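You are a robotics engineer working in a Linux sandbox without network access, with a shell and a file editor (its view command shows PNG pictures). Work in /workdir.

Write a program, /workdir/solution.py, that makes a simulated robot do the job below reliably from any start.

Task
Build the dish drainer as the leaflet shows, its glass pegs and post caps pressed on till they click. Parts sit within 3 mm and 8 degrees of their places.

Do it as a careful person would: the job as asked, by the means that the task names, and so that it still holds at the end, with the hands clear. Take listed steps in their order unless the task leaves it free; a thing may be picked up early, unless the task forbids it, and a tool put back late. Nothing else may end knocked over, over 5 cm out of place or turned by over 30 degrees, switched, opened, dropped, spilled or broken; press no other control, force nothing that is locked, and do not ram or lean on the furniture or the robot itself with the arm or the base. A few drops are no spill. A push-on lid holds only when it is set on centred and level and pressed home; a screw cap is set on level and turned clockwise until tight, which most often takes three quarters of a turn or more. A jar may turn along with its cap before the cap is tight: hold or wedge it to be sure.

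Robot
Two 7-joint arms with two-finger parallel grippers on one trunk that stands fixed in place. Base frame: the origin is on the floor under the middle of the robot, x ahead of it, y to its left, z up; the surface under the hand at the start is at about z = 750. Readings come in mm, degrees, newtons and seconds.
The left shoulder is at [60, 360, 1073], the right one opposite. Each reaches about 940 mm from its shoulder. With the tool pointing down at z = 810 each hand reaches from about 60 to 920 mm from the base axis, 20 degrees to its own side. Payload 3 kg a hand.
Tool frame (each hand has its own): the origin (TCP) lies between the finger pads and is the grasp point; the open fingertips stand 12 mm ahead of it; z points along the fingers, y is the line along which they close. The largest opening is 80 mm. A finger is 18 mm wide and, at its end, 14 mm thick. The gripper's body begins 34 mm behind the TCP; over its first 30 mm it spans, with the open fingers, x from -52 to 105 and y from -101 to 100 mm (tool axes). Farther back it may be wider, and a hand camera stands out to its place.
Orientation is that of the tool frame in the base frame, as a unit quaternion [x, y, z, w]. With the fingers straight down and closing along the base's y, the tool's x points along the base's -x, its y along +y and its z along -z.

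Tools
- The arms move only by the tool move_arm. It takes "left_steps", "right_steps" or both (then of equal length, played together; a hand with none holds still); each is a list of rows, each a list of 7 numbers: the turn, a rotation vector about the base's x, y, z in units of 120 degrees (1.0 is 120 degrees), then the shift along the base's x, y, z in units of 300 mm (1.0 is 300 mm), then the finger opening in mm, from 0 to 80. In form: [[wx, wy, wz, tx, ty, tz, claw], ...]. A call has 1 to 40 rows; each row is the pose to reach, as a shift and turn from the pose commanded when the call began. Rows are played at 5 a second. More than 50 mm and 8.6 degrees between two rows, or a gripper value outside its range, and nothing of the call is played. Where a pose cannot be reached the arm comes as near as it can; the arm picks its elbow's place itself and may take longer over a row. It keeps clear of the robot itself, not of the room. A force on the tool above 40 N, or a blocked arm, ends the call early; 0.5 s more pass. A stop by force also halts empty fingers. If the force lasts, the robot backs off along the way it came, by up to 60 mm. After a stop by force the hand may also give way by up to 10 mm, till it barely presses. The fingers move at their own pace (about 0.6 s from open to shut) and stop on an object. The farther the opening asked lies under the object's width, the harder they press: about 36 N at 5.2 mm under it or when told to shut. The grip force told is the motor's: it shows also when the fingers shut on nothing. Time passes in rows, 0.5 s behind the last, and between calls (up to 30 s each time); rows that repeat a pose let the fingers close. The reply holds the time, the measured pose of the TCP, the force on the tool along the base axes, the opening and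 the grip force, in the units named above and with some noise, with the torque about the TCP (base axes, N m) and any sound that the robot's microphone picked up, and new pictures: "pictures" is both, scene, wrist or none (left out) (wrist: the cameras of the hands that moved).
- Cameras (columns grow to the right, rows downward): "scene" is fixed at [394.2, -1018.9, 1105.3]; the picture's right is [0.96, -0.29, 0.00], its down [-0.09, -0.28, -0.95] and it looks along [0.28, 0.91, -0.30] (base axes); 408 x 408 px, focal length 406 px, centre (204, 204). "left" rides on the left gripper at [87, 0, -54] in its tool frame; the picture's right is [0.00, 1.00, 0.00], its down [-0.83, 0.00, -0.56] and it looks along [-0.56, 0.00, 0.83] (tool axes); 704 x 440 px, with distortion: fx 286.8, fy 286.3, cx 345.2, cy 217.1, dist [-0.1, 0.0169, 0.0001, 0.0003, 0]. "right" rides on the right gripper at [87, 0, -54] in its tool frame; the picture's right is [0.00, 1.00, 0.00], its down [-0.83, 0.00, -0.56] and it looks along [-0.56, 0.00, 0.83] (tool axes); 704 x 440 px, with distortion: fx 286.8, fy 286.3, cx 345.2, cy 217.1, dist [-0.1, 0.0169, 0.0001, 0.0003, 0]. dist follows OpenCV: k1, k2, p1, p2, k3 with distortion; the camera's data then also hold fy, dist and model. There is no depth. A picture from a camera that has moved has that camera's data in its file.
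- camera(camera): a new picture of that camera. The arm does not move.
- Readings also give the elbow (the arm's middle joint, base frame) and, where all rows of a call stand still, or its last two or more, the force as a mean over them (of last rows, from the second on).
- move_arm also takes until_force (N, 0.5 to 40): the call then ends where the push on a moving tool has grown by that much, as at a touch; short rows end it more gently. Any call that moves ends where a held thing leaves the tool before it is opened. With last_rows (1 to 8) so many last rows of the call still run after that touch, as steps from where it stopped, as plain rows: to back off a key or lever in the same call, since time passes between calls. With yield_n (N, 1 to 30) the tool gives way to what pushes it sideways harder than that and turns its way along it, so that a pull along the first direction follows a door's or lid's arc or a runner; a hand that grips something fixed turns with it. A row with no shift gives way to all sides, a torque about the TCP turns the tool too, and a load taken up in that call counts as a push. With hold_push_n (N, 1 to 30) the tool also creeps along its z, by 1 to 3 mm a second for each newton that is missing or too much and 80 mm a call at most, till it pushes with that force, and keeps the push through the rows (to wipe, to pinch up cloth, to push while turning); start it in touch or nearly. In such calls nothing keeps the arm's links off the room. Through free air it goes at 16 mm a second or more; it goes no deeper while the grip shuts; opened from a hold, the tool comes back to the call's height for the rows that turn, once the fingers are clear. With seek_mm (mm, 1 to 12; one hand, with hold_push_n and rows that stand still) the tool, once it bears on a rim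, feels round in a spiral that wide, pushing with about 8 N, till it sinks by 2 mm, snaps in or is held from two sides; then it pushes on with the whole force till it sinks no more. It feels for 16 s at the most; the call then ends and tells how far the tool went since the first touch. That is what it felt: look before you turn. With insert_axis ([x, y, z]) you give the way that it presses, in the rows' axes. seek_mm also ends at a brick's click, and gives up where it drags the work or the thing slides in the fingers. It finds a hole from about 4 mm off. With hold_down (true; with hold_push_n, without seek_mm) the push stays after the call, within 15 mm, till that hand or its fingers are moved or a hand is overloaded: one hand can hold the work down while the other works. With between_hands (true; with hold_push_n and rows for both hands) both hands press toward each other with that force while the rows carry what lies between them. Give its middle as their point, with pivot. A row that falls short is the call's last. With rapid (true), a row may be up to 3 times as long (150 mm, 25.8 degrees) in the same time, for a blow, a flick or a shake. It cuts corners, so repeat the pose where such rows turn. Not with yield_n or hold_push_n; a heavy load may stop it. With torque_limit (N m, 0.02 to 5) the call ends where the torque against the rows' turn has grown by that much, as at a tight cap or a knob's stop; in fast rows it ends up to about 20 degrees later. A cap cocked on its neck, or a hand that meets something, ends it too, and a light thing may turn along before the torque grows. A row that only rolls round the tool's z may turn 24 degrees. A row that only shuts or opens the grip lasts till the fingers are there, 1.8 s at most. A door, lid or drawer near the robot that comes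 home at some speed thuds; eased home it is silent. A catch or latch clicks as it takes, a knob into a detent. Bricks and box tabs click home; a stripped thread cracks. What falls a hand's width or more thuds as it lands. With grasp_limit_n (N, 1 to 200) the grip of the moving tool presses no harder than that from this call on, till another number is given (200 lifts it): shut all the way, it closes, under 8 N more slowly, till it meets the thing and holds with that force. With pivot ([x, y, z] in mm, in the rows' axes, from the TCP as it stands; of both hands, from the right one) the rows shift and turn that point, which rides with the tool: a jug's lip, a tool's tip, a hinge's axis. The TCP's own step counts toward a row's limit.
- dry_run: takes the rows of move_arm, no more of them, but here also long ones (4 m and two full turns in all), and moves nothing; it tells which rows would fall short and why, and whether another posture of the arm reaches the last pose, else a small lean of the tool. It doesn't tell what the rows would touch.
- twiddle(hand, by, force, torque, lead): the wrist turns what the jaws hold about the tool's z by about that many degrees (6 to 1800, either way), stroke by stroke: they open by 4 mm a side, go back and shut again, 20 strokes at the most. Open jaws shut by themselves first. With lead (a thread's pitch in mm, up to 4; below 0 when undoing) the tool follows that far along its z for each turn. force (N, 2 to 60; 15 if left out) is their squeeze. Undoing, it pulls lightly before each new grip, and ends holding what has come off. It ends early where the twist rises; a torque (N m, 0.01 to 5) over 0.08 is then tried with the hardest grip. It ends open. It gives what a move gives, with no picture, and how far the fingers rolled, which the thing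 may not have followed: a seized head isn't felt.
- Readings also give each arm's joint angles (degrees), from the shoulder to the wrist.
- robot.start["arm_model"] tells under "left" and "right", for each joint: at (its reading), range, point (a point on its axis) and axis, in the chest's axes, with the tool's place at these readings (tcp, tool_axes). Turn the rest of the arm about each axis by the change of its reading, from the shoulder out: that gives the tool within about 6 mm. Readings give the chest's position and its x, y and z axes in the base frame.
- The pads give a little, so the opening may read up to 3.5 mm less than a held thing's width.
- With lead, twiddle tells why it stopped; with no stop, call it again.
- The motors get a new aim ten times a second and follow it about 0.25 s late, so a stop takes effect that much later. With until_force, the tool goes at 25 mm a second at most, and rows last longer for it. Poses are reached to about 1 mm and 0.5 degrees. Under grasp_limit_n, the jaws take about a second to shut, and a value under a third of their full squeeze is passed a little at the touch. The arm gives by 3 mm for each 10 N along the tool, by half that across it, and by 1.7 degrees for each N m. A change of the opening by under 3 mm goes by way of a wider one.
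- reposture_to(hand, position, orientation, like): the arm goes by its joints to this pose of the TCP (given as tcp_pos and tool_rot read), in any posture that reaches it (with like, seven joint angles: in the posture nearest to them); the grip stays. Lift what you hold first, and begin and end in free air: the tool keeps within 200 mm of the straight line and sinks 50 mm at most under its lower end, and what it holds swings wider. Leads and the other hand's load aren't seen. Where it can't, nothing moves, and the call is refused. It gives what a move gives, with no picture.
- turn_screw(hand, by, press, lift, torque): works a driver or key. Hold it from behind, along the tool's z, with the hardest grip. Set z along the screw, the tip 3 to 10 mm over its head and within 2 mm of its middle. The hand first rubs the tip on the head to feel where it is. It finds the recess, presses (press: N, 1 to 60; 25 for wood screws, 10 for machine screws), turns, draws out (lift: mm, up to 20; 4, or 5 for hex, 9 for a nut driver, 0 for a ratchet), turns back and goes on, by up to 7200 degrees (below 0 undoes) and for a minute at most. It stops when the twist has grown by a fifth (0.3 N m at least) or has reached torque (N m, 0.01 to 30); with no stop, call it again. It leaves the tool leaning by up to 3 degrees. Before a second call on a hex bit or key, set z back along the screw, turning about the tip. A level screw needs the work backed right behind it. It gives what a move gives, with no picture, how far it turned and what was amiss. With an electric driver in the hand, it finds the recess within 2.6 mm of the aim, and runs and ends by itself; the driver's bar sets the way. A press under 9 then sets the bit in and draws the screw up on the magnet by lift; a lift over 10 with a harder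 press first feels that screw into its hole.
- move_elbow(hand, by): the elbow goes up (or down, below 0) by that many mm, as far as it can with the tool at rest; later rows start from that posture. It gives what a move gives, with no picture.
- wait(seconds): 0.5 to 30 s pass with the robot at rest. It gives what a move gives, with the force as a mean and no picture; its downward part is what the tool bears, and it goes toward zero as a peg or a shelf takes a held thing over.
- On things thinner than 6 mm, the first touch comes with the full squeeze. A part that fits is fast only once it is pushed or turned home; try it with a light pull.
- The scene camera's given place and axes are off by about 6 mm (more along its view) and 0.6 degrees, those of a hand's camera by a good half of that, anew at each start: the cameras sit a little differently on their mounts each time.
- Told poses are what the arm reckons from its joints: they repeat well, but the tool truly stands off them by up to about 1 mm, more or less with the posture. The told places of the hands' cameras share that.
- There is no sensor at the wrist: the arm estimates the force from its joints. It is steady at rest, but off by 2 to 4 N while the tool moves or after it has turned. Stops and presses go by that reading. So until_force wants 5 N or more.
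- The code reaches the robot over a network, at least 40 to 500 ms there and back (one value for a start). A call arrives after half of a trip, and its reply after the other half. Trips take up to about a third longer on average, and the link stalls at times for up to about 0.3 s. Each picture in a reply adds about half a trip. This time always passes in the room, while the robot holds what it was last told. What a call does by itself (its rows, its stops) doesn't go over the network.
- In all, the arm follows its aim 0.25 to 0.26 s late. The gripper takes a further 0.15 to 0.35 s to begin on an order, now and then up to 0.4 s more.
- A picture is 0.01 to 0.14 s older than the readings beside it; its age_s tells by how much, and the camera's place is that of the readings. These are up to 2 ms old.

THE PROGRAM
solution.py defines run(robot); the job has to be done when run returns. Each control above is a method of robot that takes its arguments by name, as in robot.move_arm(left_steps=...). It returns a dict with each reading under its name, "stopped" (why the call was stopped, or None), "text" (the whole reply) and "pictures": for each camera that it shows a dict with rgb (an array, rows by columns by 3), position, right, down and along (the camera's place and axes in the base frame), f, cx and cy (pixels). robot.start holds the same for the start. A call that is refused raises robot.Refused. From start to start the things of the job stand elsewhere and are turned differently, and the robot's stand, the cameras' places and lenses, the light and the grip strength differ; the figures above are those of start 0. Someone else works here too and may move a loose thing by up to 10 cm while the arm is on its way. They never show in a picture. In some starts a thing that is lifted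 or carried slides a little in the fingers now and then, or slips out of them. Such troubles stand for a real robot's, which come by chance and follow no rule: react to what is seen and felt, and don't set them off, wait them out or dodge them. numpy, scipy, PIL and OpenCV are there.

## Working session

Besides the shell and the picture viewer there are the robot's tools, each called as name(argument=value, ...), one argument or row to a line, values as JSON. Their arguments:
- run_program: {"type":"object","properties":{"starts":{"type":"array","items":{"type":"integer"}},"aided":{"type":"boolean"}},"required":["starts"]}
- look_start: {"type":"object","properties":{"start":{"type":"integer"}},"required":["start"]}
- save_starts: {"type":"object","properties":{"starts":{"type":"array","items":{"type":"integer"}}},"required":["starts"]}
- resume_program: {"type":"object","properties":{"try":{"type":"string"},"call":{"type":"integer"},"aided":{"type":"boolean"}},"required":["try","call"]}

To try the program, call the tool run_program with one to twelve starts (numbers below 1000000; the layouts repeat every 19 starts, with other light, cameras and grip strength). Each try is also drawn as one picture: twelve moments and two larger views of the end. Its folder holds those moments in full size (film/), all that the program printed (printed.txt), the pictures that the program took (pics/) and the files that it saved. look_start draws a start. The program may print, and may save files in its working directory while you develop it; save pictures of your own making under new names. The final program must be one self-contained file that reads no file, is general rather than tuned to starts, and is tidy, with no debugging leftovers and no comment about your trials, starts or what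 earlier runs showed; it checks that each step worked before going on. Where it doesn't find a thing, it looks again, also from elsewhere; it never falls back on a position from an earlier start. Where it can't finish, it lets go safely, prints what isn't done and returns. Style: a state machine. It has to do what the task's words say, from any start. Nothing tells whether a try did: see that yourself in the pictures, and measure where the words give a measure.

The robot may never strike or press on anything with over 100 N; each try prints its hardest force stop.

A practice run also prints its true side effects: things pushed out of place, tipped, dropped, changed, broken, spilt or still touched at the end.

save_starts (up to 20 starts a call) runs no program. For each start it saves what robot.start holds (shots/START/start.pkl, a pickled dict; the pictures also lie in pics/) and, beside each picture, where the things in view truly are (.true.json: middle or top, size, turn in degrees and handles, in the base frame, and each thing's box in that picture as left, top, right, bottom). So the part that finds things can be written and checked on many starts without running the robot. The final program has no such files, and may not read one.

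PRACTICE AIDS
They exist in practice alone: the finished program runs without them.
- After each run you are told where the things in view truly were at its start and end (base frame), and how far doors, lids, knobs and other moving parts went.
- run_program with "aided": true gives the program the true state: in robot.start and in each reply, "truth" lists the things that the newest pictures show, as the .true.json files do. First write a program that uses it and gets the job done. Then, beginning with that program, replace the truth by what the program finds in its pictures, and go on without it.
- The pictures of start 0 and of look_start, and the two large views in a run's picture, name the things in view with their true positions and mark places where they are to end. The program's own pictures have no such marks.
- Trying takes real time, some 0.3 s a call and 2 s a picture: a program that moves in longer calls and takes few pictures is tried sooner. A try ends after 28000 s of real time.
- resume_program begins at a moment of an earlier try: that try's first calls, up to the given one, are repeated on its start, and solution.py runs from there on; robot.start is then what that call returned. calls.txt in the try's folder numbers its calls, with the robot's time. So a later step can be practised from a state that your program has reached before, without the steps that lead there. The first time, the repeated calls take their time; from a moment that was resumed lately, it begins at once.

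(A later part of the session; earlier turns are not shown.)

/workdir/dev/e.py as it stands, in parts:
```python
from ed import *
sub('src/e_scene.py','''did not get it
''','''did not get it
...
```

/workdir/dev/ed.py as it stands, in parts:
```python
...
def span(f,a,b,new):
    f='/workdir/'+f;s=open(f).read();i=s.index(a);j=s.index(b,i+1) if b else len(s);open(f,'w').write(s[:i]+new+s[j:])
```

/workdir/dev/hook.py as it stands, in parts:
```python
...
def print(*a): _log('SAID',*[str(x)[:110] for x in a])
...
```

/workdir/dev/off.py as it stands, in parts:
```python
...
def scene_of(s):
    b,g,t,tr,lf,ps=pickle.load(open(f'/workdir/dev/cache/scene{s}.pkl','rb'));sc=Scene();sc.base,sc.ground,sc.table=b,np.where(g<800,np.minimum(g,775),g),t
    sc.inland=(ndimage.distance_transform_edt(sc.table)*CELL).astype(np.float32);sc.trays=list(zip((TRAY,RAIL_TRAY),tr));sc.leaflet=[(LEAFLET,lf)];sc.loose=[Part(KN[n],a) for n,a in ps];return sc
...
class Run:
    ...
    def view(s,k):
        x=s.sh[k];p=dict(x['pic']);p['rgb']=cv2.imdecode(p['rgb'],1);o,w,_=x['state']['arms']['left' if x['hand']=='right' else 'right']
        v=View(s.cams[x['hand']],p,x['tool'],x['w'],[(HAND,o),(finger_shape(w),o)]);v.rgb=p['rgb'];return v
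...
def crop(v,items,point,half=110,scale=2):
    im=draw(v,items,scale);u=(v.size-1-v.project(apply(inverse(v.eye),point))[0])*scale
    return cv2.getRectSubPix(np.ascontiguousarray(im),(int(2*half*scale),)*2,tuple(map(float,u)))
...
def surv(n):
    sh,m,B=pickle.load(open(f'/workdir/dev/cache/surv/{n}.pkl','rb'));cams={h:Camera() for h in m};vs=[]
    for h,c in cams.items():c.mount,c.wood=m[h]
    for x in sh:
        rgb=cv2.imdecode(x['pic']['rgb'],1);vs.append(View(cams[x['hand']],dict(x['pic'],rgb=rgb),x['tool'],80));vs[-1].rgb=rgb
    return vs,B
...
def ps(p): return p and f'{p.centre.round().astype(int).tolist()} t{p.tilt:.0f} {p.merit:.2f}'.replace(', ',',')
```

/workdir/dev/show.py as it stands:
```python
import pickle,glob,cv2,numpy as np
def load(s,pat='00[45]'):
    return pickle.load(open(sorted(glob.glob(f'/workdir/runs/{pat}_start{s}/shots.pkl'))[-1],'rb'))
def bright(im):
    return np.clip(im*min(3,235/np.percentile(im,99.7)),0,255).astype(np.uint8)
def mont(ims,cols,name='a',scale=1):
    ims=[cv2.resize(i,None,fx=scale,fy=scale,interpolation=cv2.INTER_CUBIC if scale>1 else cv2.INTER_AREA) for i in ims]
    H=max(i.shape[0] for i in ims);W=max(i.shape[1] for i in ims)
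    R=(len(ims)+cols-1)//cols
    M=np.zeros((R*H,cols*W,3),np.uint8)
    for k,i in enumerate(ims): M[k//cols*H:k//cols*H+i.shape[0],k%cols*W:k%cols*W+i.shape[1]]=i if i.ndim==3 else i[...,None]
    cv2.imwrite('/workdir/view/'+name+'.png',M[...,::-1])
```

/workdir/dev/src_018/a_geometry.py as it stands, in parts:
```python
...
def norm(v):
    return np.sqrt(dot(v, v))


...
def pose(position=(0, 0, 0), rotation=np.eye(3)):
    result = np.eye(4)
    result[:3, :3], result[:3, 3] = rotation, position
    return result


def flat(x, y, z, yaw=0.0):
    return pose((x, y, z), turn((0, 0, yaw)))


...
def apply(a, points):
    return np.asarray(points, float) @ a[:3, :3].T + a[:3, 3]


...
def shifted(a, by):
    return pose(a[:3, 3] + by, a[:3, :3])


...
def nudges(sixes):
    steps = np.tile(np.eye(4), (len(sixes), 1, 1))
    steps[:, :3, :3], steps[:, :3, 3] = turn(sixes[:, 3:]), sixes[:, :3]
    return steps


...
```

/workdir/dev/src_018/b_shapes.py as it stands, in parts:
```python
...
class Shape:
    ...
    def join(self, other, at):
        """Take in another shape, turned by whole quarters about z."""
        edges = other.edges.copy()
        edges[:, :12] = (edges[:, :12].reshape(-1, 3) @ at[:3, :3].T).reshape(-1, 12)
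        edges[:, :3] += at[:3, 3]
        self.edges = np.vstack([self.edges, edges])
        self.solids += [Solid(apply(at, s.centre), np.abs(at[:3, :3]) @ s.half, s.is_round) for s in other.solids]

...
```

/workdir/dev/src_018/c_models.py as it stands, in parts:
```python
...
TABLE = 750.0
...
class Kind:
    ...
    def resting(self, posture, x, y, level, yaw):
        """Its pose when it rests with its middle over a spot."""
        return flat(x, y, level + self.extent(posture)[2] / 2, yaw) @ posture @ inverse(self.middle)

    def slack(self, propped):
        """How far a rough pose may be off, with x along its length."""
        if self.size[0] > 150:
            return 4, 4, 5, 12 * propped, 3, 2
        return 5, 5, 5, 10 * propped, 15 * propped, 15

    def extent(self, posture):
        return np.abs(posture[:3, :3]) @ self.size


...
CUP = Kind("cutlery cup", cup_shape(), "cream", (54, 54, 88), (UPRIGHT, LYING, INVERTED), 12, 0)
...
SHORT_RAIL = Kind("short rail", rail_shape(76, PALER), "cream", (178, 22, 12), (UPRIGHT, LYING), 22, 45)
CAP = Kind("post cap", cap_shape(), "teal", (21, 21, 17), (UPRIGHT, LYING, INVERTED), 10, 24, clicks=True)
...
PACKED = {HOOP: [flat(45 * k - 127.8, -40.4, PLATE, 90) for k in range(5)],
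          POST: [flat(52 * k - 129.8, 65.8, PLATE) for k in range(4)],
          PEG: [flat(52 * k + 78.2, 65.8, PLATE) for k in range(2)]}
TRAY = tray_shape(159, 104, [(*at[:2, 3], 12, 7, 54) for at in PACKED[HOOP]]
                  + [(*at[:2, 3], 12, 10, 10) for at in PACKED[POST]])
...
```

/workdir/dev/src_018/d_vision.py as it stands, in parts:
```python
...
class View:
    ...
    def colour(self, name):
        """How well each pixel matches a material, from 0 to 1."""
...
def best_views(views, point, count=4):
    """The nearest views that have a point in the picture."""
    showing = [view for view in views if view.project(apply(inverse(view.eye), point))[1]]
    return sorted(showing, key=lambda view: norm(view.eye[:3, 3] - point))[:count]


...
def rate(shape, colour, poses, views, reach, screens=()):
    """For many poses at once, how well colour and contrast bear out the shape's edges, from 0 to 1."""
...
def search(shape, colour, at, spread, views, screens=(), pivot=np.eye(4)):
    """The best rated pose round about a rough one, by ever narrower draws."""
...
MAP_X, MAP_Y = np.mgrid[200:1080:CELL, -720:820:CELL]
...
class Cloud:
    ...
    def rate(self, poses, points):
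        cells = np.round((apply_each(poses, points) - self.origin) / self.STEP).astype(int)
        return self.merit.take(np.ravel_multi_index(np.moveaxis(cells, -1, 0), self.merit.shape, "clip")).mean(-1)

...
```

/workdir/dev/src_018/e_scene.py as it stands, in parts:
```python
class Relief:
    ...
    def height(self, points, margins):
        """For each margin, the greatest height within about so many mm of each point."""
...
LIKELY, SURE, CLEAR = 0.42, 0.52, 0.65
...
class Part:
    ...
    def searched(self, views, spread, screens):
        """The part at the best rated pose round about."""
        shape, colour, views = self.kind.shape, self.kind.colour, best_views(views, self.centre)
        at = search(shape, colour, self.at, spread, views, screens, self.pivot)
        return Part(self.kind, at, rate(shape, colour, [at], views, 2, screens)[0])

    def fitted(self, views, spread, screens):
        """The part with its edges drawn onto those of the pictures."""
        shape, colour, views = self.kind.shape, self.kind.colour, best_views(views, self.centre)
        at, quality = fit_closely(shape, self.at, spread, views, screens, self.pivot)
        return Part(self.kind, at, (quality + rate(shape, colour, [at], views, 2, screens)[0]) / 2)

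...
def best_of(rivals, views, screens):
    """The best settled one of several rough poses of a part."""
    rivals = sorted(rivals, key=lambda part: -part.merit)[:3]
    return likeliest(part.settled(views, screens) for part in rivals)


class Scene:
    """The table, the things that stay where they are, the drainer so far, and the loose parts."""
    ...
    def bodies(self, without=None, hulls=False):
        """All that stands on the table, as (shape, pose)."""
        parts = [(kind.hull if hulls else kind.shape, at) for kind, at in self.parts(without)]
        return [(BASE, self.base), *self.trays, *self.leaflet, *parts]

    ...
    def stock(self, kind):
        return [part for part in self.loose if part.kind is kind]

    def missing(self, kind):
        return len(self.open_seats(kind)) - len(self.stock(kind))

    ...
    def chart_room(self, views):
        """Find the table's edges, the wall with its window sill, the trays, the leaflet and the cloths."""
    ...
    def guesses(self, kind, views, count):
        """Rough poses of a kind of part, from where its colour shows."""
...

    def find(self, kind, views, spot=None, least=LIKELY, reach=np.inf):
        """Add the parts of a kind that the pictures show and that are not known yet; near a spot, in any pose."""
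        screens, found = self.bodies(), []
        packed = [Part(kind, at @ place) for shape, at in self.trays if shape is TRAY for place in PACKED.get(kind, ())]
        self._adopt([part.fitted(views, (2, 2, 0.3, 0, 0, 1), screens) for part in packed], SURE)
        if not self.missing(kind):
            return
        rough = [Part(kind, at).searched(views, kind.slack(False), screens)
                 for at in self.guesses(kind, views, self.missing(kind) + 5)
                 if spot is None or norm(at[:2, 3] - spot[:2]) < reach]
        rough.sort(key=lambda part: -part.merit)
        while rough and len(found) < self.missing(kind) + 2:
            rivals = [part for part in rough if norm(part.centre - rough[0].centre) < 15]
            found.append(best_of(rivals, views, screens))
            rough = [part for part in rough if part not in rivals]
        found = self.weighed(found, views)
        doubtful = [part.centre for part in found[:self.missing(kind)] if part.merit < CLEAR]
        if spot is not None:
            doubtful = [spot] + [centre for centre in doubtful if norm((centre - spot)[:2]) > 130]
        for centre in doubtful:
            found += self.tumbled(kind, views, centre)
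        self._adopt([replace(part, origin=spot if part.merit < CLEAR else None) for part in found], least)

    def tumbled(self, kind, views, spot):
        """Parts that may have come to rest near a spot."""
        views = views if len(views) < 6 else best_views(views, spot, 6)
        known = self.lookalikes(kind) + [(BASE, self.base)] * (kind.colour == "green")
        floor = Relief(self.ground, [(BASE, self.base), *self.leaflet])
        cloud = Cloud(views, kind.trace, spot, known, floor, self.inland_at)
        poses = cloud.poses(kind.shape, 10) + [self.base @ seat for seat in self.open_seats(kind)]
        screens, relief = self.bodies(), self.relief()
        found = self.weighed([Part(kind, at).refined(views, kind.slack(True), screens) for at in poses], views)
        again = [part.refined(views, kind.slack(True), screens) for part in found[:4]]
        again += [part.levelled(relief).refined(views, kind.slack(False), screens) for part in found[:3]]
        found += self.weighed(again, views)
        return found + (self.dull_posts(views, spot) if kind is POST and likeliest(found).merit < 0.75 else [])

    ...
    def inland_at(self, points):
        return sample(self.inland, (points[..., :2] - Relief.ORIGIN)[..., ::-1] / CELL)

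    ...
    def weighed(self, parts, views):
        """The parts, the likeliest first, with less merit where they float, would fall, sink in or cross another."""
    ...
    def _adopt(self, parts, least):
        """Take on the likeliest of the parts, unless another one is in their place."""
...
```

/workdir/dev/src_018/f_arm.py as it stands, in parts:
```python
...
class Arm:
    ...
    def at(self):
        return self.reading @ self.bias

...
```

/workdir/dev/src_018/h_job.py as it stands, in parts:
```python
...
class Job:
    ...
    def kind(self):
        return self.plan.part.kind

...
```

```bash
cd /workdir/dev && export OMP_NUM_THREADS=1 && grep "^survey" ../runs/018_start132/log.txt | cut -c1-500; cat > t1.py <<'E'
from off import *
R=Run('018_start132');P=np.array([471,140,794.]);ims=[];m=[]
for k in (3,4,7,12,15):
    v=R.view(k);ims.append(crop(v,[],P,125,1));v.rgb=np.dstack([(v.colour('cream')*255).astype(np.uint8)]*3);m.append(crop(v,[],P,125,1))
mont(ims+m,5)
E
python t1.py; cat det3.py; cat mksurv.py
```

```text
survey #0-15 t101 75s  (rail (595 -109 772) 0 0.86) (rail (598 -57 771) 0 0.77) (rail (590 -313 764) 5 0.92) (rail (531 -163 773) 0 0.90) ( cap (831 -120 758) 0 0.85) ( cap (718 -195 766) 0 0.84) ( cap (821 -169 758) 0 0.83) ( cap (768 106 758) 0 0.83) missing (0 0 1 0 0 0 0)
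from off import *
from multiprocessing import Pool
V=[((-0.20,-0.04),(0.07,0.245)),((-0.20,-0.015),(0.045,0.245))]
def one(n):
    s=int(n.split('start')[1]);ref=scene_of(s%19);o=f'{s}({s%19})';base=None
    for c in V:
        COLOURS['cream']=c;vs,B=surv(n)
        if base is None:base=Scene();base.base=B;base.chart_room(vs)
        sc=copy.copy(base);sc.loose=[];o+=' |'
        for k in (HOOP,POST,SHORT_RAIL,CUP):
            sc.find(k,vs);st=sc.stock(k)
            if k is POST:continue
            e=[min([np.linalg.norm(p.centre-t.centre) for p in st]+[99]) for t in ref.stock(k)]
            rest=[p.merit for p in getattr(sc,'tried',[]) if not any(p.overlaps(q) for q in sc.loose)]
            o+=(f" E{max(e):.0f}" if max(e)>4 else '')+f" {100*min([p.merit for p in st]+[1]):.0f}"+(f"/{100*max(rest):.0f}" if rest else '')
    return o
if __name__=='__main__':
    N=[os.path.basename(f)[:-4] for f in sorted(glob.glob('cache/surv/*.pkl'))]
    for o in Pool(2).imap(one,N):print(o,flush=True)
from off import *
from multiprocessing import Pool
os.makedirs('cache/surv',exist_ok=True)
def one(d):
    n=os.path.basename(d);f=f'cache/surv/{n}.pkl'
    if os.path.exists(f):return
    if n=='015_start109':sh=pickle.load(open('cache/s109.pkl','rb'))
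    else:
        try:sh=Run(n).sh[:8]
        except Exception as e:print(n,e);return
    sh=[{k:x[k] for k in('pic','hand','tool','w')} for x in sh];cams={h:Camera() for h in('left','right')}
    vs=[View(cams[x['hand']],dict(x['pic'],rgb=cv2.imdecode(x['pic']['rgb'],1)),x['tool'],80) for x in sh]
    for h,c in cams.items():calibrate_on_fingers(c,[v for v in vs if v.camera is c])
    sc=Scene();sc.find_base(vs);B=calibrate_on_base(sc.base,vs)
    pickle.dump((sh,{h:(c.mount,c.wood) for h,c in cams.items()},B),open(f,'wb'))
if __name__=='__main__':
    Pool(2).map(one,[d for d in sorted(glob.glob('../runs/*')) if int(os.path.basename(d)[:3])>=14 or d.endswith(('013_start1','013_start12','013_start5','013_start6','013_start8'))])
```

View /workdir/view/a.png

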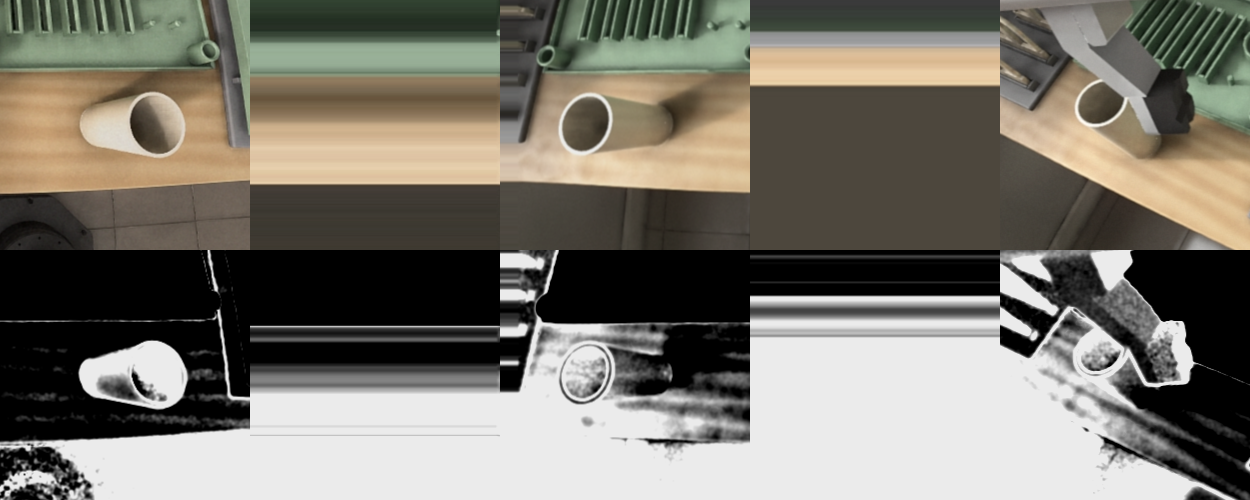

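```bash
cd /workdir/dev && export OMP_NUM_THREADS=1 && python mksurv.py; cat > e1.py <<'E'
from ed import *
f='src/e_scene.py'
span(f,'    def find(self','    def tumbled(','''    def outlines(self, kind, views, count):
        """Rough poses of a kind of part by its edges alone, for where glare or shade hides its colour."""
        relief, found = self.relief(), []
        for posture, x, y in itertools.product(kind.postures, MAP_X[::32, 0], MAP_Y[0, ::32]):
            length, width, _ = kind.extent(posture)
            grid = np.mgrid[-56:57:max(4, (length - width) / 5), -56:57:4, :1].reshape(3, -1).T
            poses, near = [], best_views(views, np.array([x, y, TABLE + 30]), 2)
            for yaw in [0] if length - width < 1 else np.arange(0, 180, 900 / length):
                places = apply(flat(x, y, 0, yaw), grid)
                places[:, 2] = relief.height(places, [5])[0]
                free = (np.abs(places[:, :2] - (x, y)).max(1) < 41) & (self.inland_at(places) > 0)
                places = places[free & (places[:, 2] < TABLE + 25)]
                poses += list(nudges(np.c_[places, 0 * places]) @ kind.resting(posture, 0, 0, 0, yaw))
            if poses:
                merits = rate(kind.shape.sketch, None, poses, near, 3.5)
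                found.append(Part(kind, poses[merits.argmax()], merits.max()))
        for part in sorted(found, key=lambda part: -part.merit)[:4 * count]:
            yield from (flat(*part.centre, yaw) @ shifted(part.at, -part.centre) for yaw in (0, 180))

    def resting_parts(self, kind, views, poses):
        """The likeliest parts that the pictures show at some rough poses."""
        screens, found = self.bodies(), []
        rough = [Part(kind, at).searched(views, kind.slack(False), screens) for at in poses]
        rough.sort(key=lambda part: -part.merit)
        while rough and len(found) < self.missing(kind) + 2:
            rivals = [part for part in rough if norm(part.centre - rough[0].centre) < 15]
            found.append(best_of(rivals, views, screens))
            rough = [part for part in rough if part not in rivals]
        return self.weighed(found, views)

    def find(self, kind, views, spot=None, least=LIKELY, reach=np.inf):
        """Add the parts of a kind that the pictures show and that are not known yet; near a spot, in any pose."""
        packed = [Part(kind, at @ place) for shape, at in self.trays if shape is TRAY for place in PACKED.get(kind, ())]
        self._adopt([part.fitted(views, (2, 2, 0.3, 0, 0, 1), self.bodies()) for part in packed], SURE)
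        if not (missing := self.missing(kind)):
            return
        found = self.resting_parts(kind, views, [at for at in self.guesses(kind, views, missing + 5)
                                                 if spot is None or norm(at[:2, 3] - spot[:2]) < reach])
        if kind.colour == "cream" and reach == np.inf and sum(part.merit > CLEAR for part in found) < missing:
            found += self.resting_parts(kind, views, self.outlines(kind, views, missing + 5))
            found.sort(key=lambda part: -part.merit)
        doubtful = [part.centre for part in found[:missing] if part.merit < CLEAR]
        if spot is not None:
            doubtful = [spot] + [centre for centre in doubtful if norm((centre - spot)[:2]) > 130]
        for centre in doubtful:
            found += self.tumbled(kind, views, centre)
        self._adopt([replace(part, origin=spot if part.merit < CLEAR else None) for part in found], least)

''')
E
python e1.py; cat > t1.py <<'E'
from off import *
from multiprocessing import Pool
def one(n):
    s=int(n.split('start')[1]);ref=scene_of(s%19);vs,B=surv(n);sc=Scene();sc.base=B;sc.chart_room(vs);o=f'{s}({s%19})'
    for k in (SHORT_RAIL,CUP):
        sc.loose=[p for p in ref.loose if p.kind not in(k,CUP,CAP)];t=time.time()
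        F=sc.resting_parts(k,vs,sc.outlines(k,vs,sc.missing(k)+5))
        o+=' |'+''.join(f" {p.merit:.2f}{'*'*(min(norm(p.centre-t.centre) for t in ref.stock(k))<4).item()}" for p in F)+f' {time.time()-t:.0f}s'
    return o
if __name__=='__main__':
    for o in Pool(2).imap(one,['018_start132','018_start141','017_start125','017_start126','017_start130','017_start123','016_start115','015_start106','015_start107','018_start138']):print(o)
E
timeout 570 python t1.py
```

```text
132(18) | 0.91* 0.91* 0.64 0.55 16s | 0.61 0.47 0.44 8s
141(8) | 0.94* 0.87* 0.69 0.67 16s | 0.45 0.38 0.37 8s
125(11) | 0.87* 0.65 0.60 0.55 19s | 0.41 0.40 0.22 10s
126(12) | 0.91* 0.81* 0.65 0.39 18s | 0.40 0.38 0.34 9s
130(16) | 0.89* 0.74 0.64 0.63 19s | 0.95* 0.50 0.33 9s
123(9) | 0.92* 0.70 0.60 0.48 20s | 0.94* 0.50 0.17 10s
115(1) | 0.94* 0.87* 0.70 0.63 20s | 0.95* 0.52 0.47 10s
106(11) | 0.86* 0.85* 0.67 0.53 19s | 0.37 0.22 0.15 10s
107(12) | 0.93* 0.87* 0.58 0.56 21s | 0.50 0.42 0.32 10s
138(5) | 0.94* 0.69 0.64 0.61 22s | 0.87* 0.41 0.23 10s
```

```bash
cd /workdir/dev && export OMP_NUM_THREADS=1 && cat > t1.py <<'E'
from off import *
from multiprocessing import Pool
def one(n):
    s=int(n.split('start')[1]);ref=scene_of(s%19);vs,B=surv(n);sc=Scene();sc.base=B;sc.chart_room(vs);o=f'{s}({s%19})'
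    k=CUP;sc.loose=[p for p in ref.loose if p.kind not in(k,CUP,CAP)];t=ref.stock(k)[0].fitted(vs,(2,2,2,2,2,2),sc.bodies());bv=best_views(vs,t.centre)
    o+=f' {ps(t)} col {rate(k.shape,"cream",[t.at],bv,2,sc.bodies())} edge {rate(k.shape.sketch,None,[t.at],bv[:2],3.5)} {rate(k.shape.sketch,None,[t.at],bv,2,sc.bodies())} '
    L=[Part(k,a) for a in list(sc.outlines(k,vs,6))[::2]]
    for i,p in enumerate(L):
        near=norm(p.centre-t.centre)<12
        if i<3 or near:
            bv=best_views(vs,p.centre);a=search(k.shape,None,p.at,k.slack(False),bv,sc.bodies(),p.pivot);q=Part(k,a).fitted(vs,k.slack(False),sc.bodies())
            o+=f"| {i}{'*'*near.item()} {rate(k.shape.sketch,None,[p.at],bv[:2],3.5)[0]:.2f} {rate(k.shape.sketch,None,[a],bv,2,sc.bodies())[0]:.2f} {q.merit:.2f}"
    return o
if __name__=='__main__':
    for o in Pool(2).imap(one,['018_start132','018_start141','017_start125','017_start126','015_start107','018_start138']):print(o)
E
timeout 570 python t1.py
```

```text
132(18) [471,141,793] t0 0.75 col [0.62] edge [0.84] [0.9] | 0 0.87 0.71 0.24| 1 0.84 0.69 0.45| 2 0.82 0.75 0.57
141(8) [842,441,797] t11 0.83 col [0.73] edge [0.78] [0.77] | 0 0.84 0.78 0.49| 1 0.83 0.63 0.23| 2 0.81 0.65 0.55| 3* 0.80 0.68 0.48| 7* 0.78 0.68 0.50
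125(11) [868,360,792] t55 0.84 col [0.75] edge [0.76] [0.72] | 0 0.74 0.71 0.51| 1 0.60 0.56 0.20| 2 0.80 0.72 0.44
126(12) [600,631,775] t88 0.79 col [0.62] edge [0.85] [0.85] | 0 0.85 0.66 0.27| 1 0.83 0.76 0.56| 2 0.80 0.75 0.49| 16* 0.74 0.68 0.51
107(12) [600,630,776] t88 0.93 col [0.89] edge [0.9] [0.9] | 0 0.83 0.72 0.52| 1 0.80 0.67 0.24| 2 0.77 0.71 0.52
138(5) [519,599,794] t0 0.87 col [0.82] edge [0.82] [0.83] | 0 0.85 0.73 0.18| 1 0.85 0.67 0.18| 2 0.85 0.73 0.35| 7* 0.80 0.85 0.87| 8* 0.80 0.85 0.87| 9* 0.79 0.72 0.48| 10* 0.79 0.72 0.48
```

```bash
cd /workdir && ls && cat mk.sh && cat dev/hook.py && wc -l src/*.py && ls dev
```

```text
__pycache__
build.py
dev
mk.sh
pics
runs
shots
solution.py
src
start0
view
#!/bin/bash
cd /workdir; if [ "$1" = final ]; then cat src/*.py > solution.py; else cat src/*.py dev/hook.py > solution.py; fi; python -m py_compile solution.py


# ---- development only
import pickle,time,traceback,os
np.set_printoptions(precision=1,suppress=True,linewidth=250)
import resource
_SF=open('shots.pkl','wb');_SH=[];_LOG=open('log.txt','w');_J=[]
def _f(x):
    if isinstance(x,(list,tuple)):return '('+' '.join(map(_f,x))+')'
    if isinstance(x,np.ndarray):return '['+' '.join('%.1f'%v for v in x.ravel())+']'
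    if isinstance(x,(float,np.floating)):return '%.2f'%x
    return str(x)
def _log(*a): _LOG.write(' '.join(map(_f,a))+'\n');_LOG.flush()
def _state(j):
    sc=j.scene;p=j.plan
    return dict(sought=j.sought and j.sought.name,spot=j.spot,base=sc.base,trays=[a for _,a in sc.trays],leaflet=[a for _,a in sc.leaflet],loose=[(q.kind.name,q.at,q.merit,q.moves) for q in sc.loose],
      fitted=[(k.name,[s is x for x in dict(STEPS)[k]].index(True)) for k,s in sc.fitted],cams={a.side:(a.camera.mount,a.camera.wood) for a in j.arms},
      arms={a.side:(a.at,a.width,a.held_width) for a in j.arms},
      plan=p and dict(arm=p.arm.side,kind=p.part.kind.name,at=p.part.at,grasp=p.grasp,grip=p.grip,goal=p.goal,seat=p.seat,topples=p.topples,width=p.width,opening=p.opening))
_look=Arm.look
def _look2(s,*a):
    v=_look(s,*a);p=dict(s.reply['pictures'][s.side]);p['rgb']=cv2.imencode('.png',np.asarray(p['rgb']))[1]
    _SH.append(0);pickle.dump(dict(tag=_J[0].now,hand=s.side,pic=p,tool=v.tool,w=s.width,truth=s.reply.get('truth'),state=_state(_J[0])),_SF);_SF.flush();return v
Arm.look=_look2
_take=Arm._take;_N=[0]
def _take2(s,r):
    _N[0]+=1
    if r.get('heard') or (r['stopped'] and 'as much as was asked' not in r['stopped']): _log('   !',s.side,r['clock'],r.get('heard'),(r['stopped'] or '')[:130],r[s.side+'_tcp_pos'],r[s.side+'_gripper_width'])
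    return _take(s,r)
Arm._take=_take2
_TR=open('trace.txt','w');_play=Arm.play
def _play2(s,path,**o):
    try:return _play(s,path,**o)
    finally:
        r=s.reply;_TR.write(' '.join(map(_f,[r['clock'],_J[0].now,s.side[0],len(path),path[-1][:3,3],'err',(s.at-path[-1])[:3,3],turn_of(s.at[:3,:3]@path[-1][:3,:3].T),'F',np.array(s.read('force')),'w',s.width,'q',np.round(s.read('joint angles')).astype(int).tolist(),{k:v for k,v in o.items() if k!='insert_axis'} or '',
          [(k,str(v)[:90]) for k,v in r.items() if k not in s.robot.start and 'allow' not in k and 'mean' not in k and 'so far' not in k] or '']))+'\n');_TR.flush()
Arm.play=_play2
def _wrap(n):
    f=getattr(Job,n)
    def g(j):
        j.now=n;j.note='';j.scene.quality='';t=time.process_time();k=len(_SH);b=j.scene.base;r=None;L=list(j.scene.loose)
        try:
            if n=='choose' and max(a.reply['clock'] for a in j.arms)>TCAP:_log('SAID TIMECAP');return State.FINISH
            if n=='choose' and STOP and j.scene.due is STOP:return State.FINISH
            r=f(j)
            if n=='survey':pickle.dump(dict(ground=j.scene.ground,table=j.scene.table),_SF)
            return r
        finally:
            p=j.plan;x=[]
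            if n=='choose' and p:x=['==',p.part.kind.name,p.arm.side,p.cost,p.part.centre,'->',p.goal[:3,3],'tilt',round(p.part.tilt),'seat' if p.seat is not None else 'TOPPLE' if p.topples else 'DOWN%d'%Part(p.part.kind,p.goal).tilt if p.width else 'DRAG','lean',round(float(lean(p.grasp))),round(float(lean(p.goal@p.grip)))]
            if n in('survey','search','look_round'):x=[(q.kind.name[-4:],q.centre.round().astype(int).tolist(),round(q.tilt),q.merit) for q in j.scene.loose if q not in L and (n!='survey' or q.kind not in PACKED or q.merit<.5 or q.tilt>3)]+['missing',[j.scene.missing(k) for k in KINDS]]
            if b is not None and j.scene.base is not b:x+=['base',j.scene.quality,offset(b,j.scene.base)[[0,1,2,5]]]
            if x or j.note!='':_log(n,'#%d-%d'%(k,len(_SH)-1) if len(_SH)>k else '','t%d'%max(a.reply['clock'] for a in j.arms),'%.0fs'%(time.process_time()-t),j.note,*x)
    setattr(Job,n,g)
for _s in State:
    if _s is not State.DONE:_wrap(_s.name.lower())
_sb=Job.setback
import builtins
def print(*a): _log('SAID',*[str(x)[:110] for x in a])
def _sb2(j,w,s): return _sb(j,w,s)
Job.setback=_sb2
INJECT=dict(post=4);TCAP=1900;STOP=LONG_RAIL
def _inject(j):
    global SEARCHES,MOST_TRANSFERS
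    SEARCHES=1
    rng=np.random.default_rng(int(abs(sum(j.robot.start['left_tcp_pos'])+np.asarray(j.robot.start['pictures']['left']['rgb']).sum())))
    todo=[(k,int(n)+1) for k,s in STEPS for n in rng.permutation(len(s))[:int(rng.random()+INJECT.get(k.name.split()[0 if k in RAILS else 1],0))]]
    _log('INJECT',[(k.name,n) for k,n in todo]);skipped=[];carry,finish,seats=Job.carry,Job.finish,Scene.open_seats
    Scene.open_seats=lambda s,k:[] if k in skipped else seats(s,k)
    def carry2(j):
        if j.plan.seat is None or (j.kind,len(j.scene.open_seats(j.kind))) not in todo:return carry(j)
        todo.remove((j.kind,len(j.scene.open_seats(j.kind))));a=j.arm;j.now='inject';path=a.path([a.at,*j.route(a,j.over_goal(j.kind.depth+HOVER))],30)
        a.play(path[:int(rng.integers(3,len(path)))]);_log('SAID INJECTED',j.kind.name,j.held[:3,3]);a.open(a.width+6);a.play([a.at]*4);raise Dropped
    def finish2(j):
        due=next((k for k in KINDS if j.scene.open_seats(k)),None)
        if due not in(HOOP,PEG,CUP) or j.plan and j.arm.held_width:return finish(j)
        _log('SAID SKIPPED',due.name);skipped.append(due);j.setbacks=j.dead_ends=j.transfers=0;return State.CHOOSE
    Job.carry,Job.finish=carry2,finish2
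def run(robot):
    j=Job(robot);_J.append(j)
    if INJECT:_inject(j)
    try:j.run()
    except Exception:_log(traceback.format_exc());builtins.print(traceback.format_exc()[-300:])
    finally:
        _SF.close();builtins.print('rss',resource.getrusage(0).ru_maxrss//1024,'cpu %.0f'%time.process_time(),'pics',len(_SH),'fitted',len(j.scene.fitted),'setbacks',j.setbacks)
    97 src/a_geometry.py
   169 src/b_shapes.py
   246 src/c_models.py
   414 src/d_vision.py
   515 src/e_scene.py
   207 src/f_arm.py
   462 src/g_plan.py
   501 src/h_job.py
  2611 total
P.pkl
P2.pkl
P3.pkl
cache
cams.pkl
cases.py
det.out
det.py
det2.py
det3.py
drops.py
e.py
e1.py
ed.py
exp1.py
exp2.py
gau.py
hook.py
id_3.py
id_4.py
id_5.py
id_base.py
id_base2.py
ident.py
idl.py
lab.py
lg.py
lib0.py
mkcases.py
mksurv.py
mont.py
off.py
ortho.py
plan.py
posts.out
pp.py
show.py
src_014
src_015
src_016
src_017
src_018
sum.py
survey.py
t.py
t1.py
tab.py
tr.py
```

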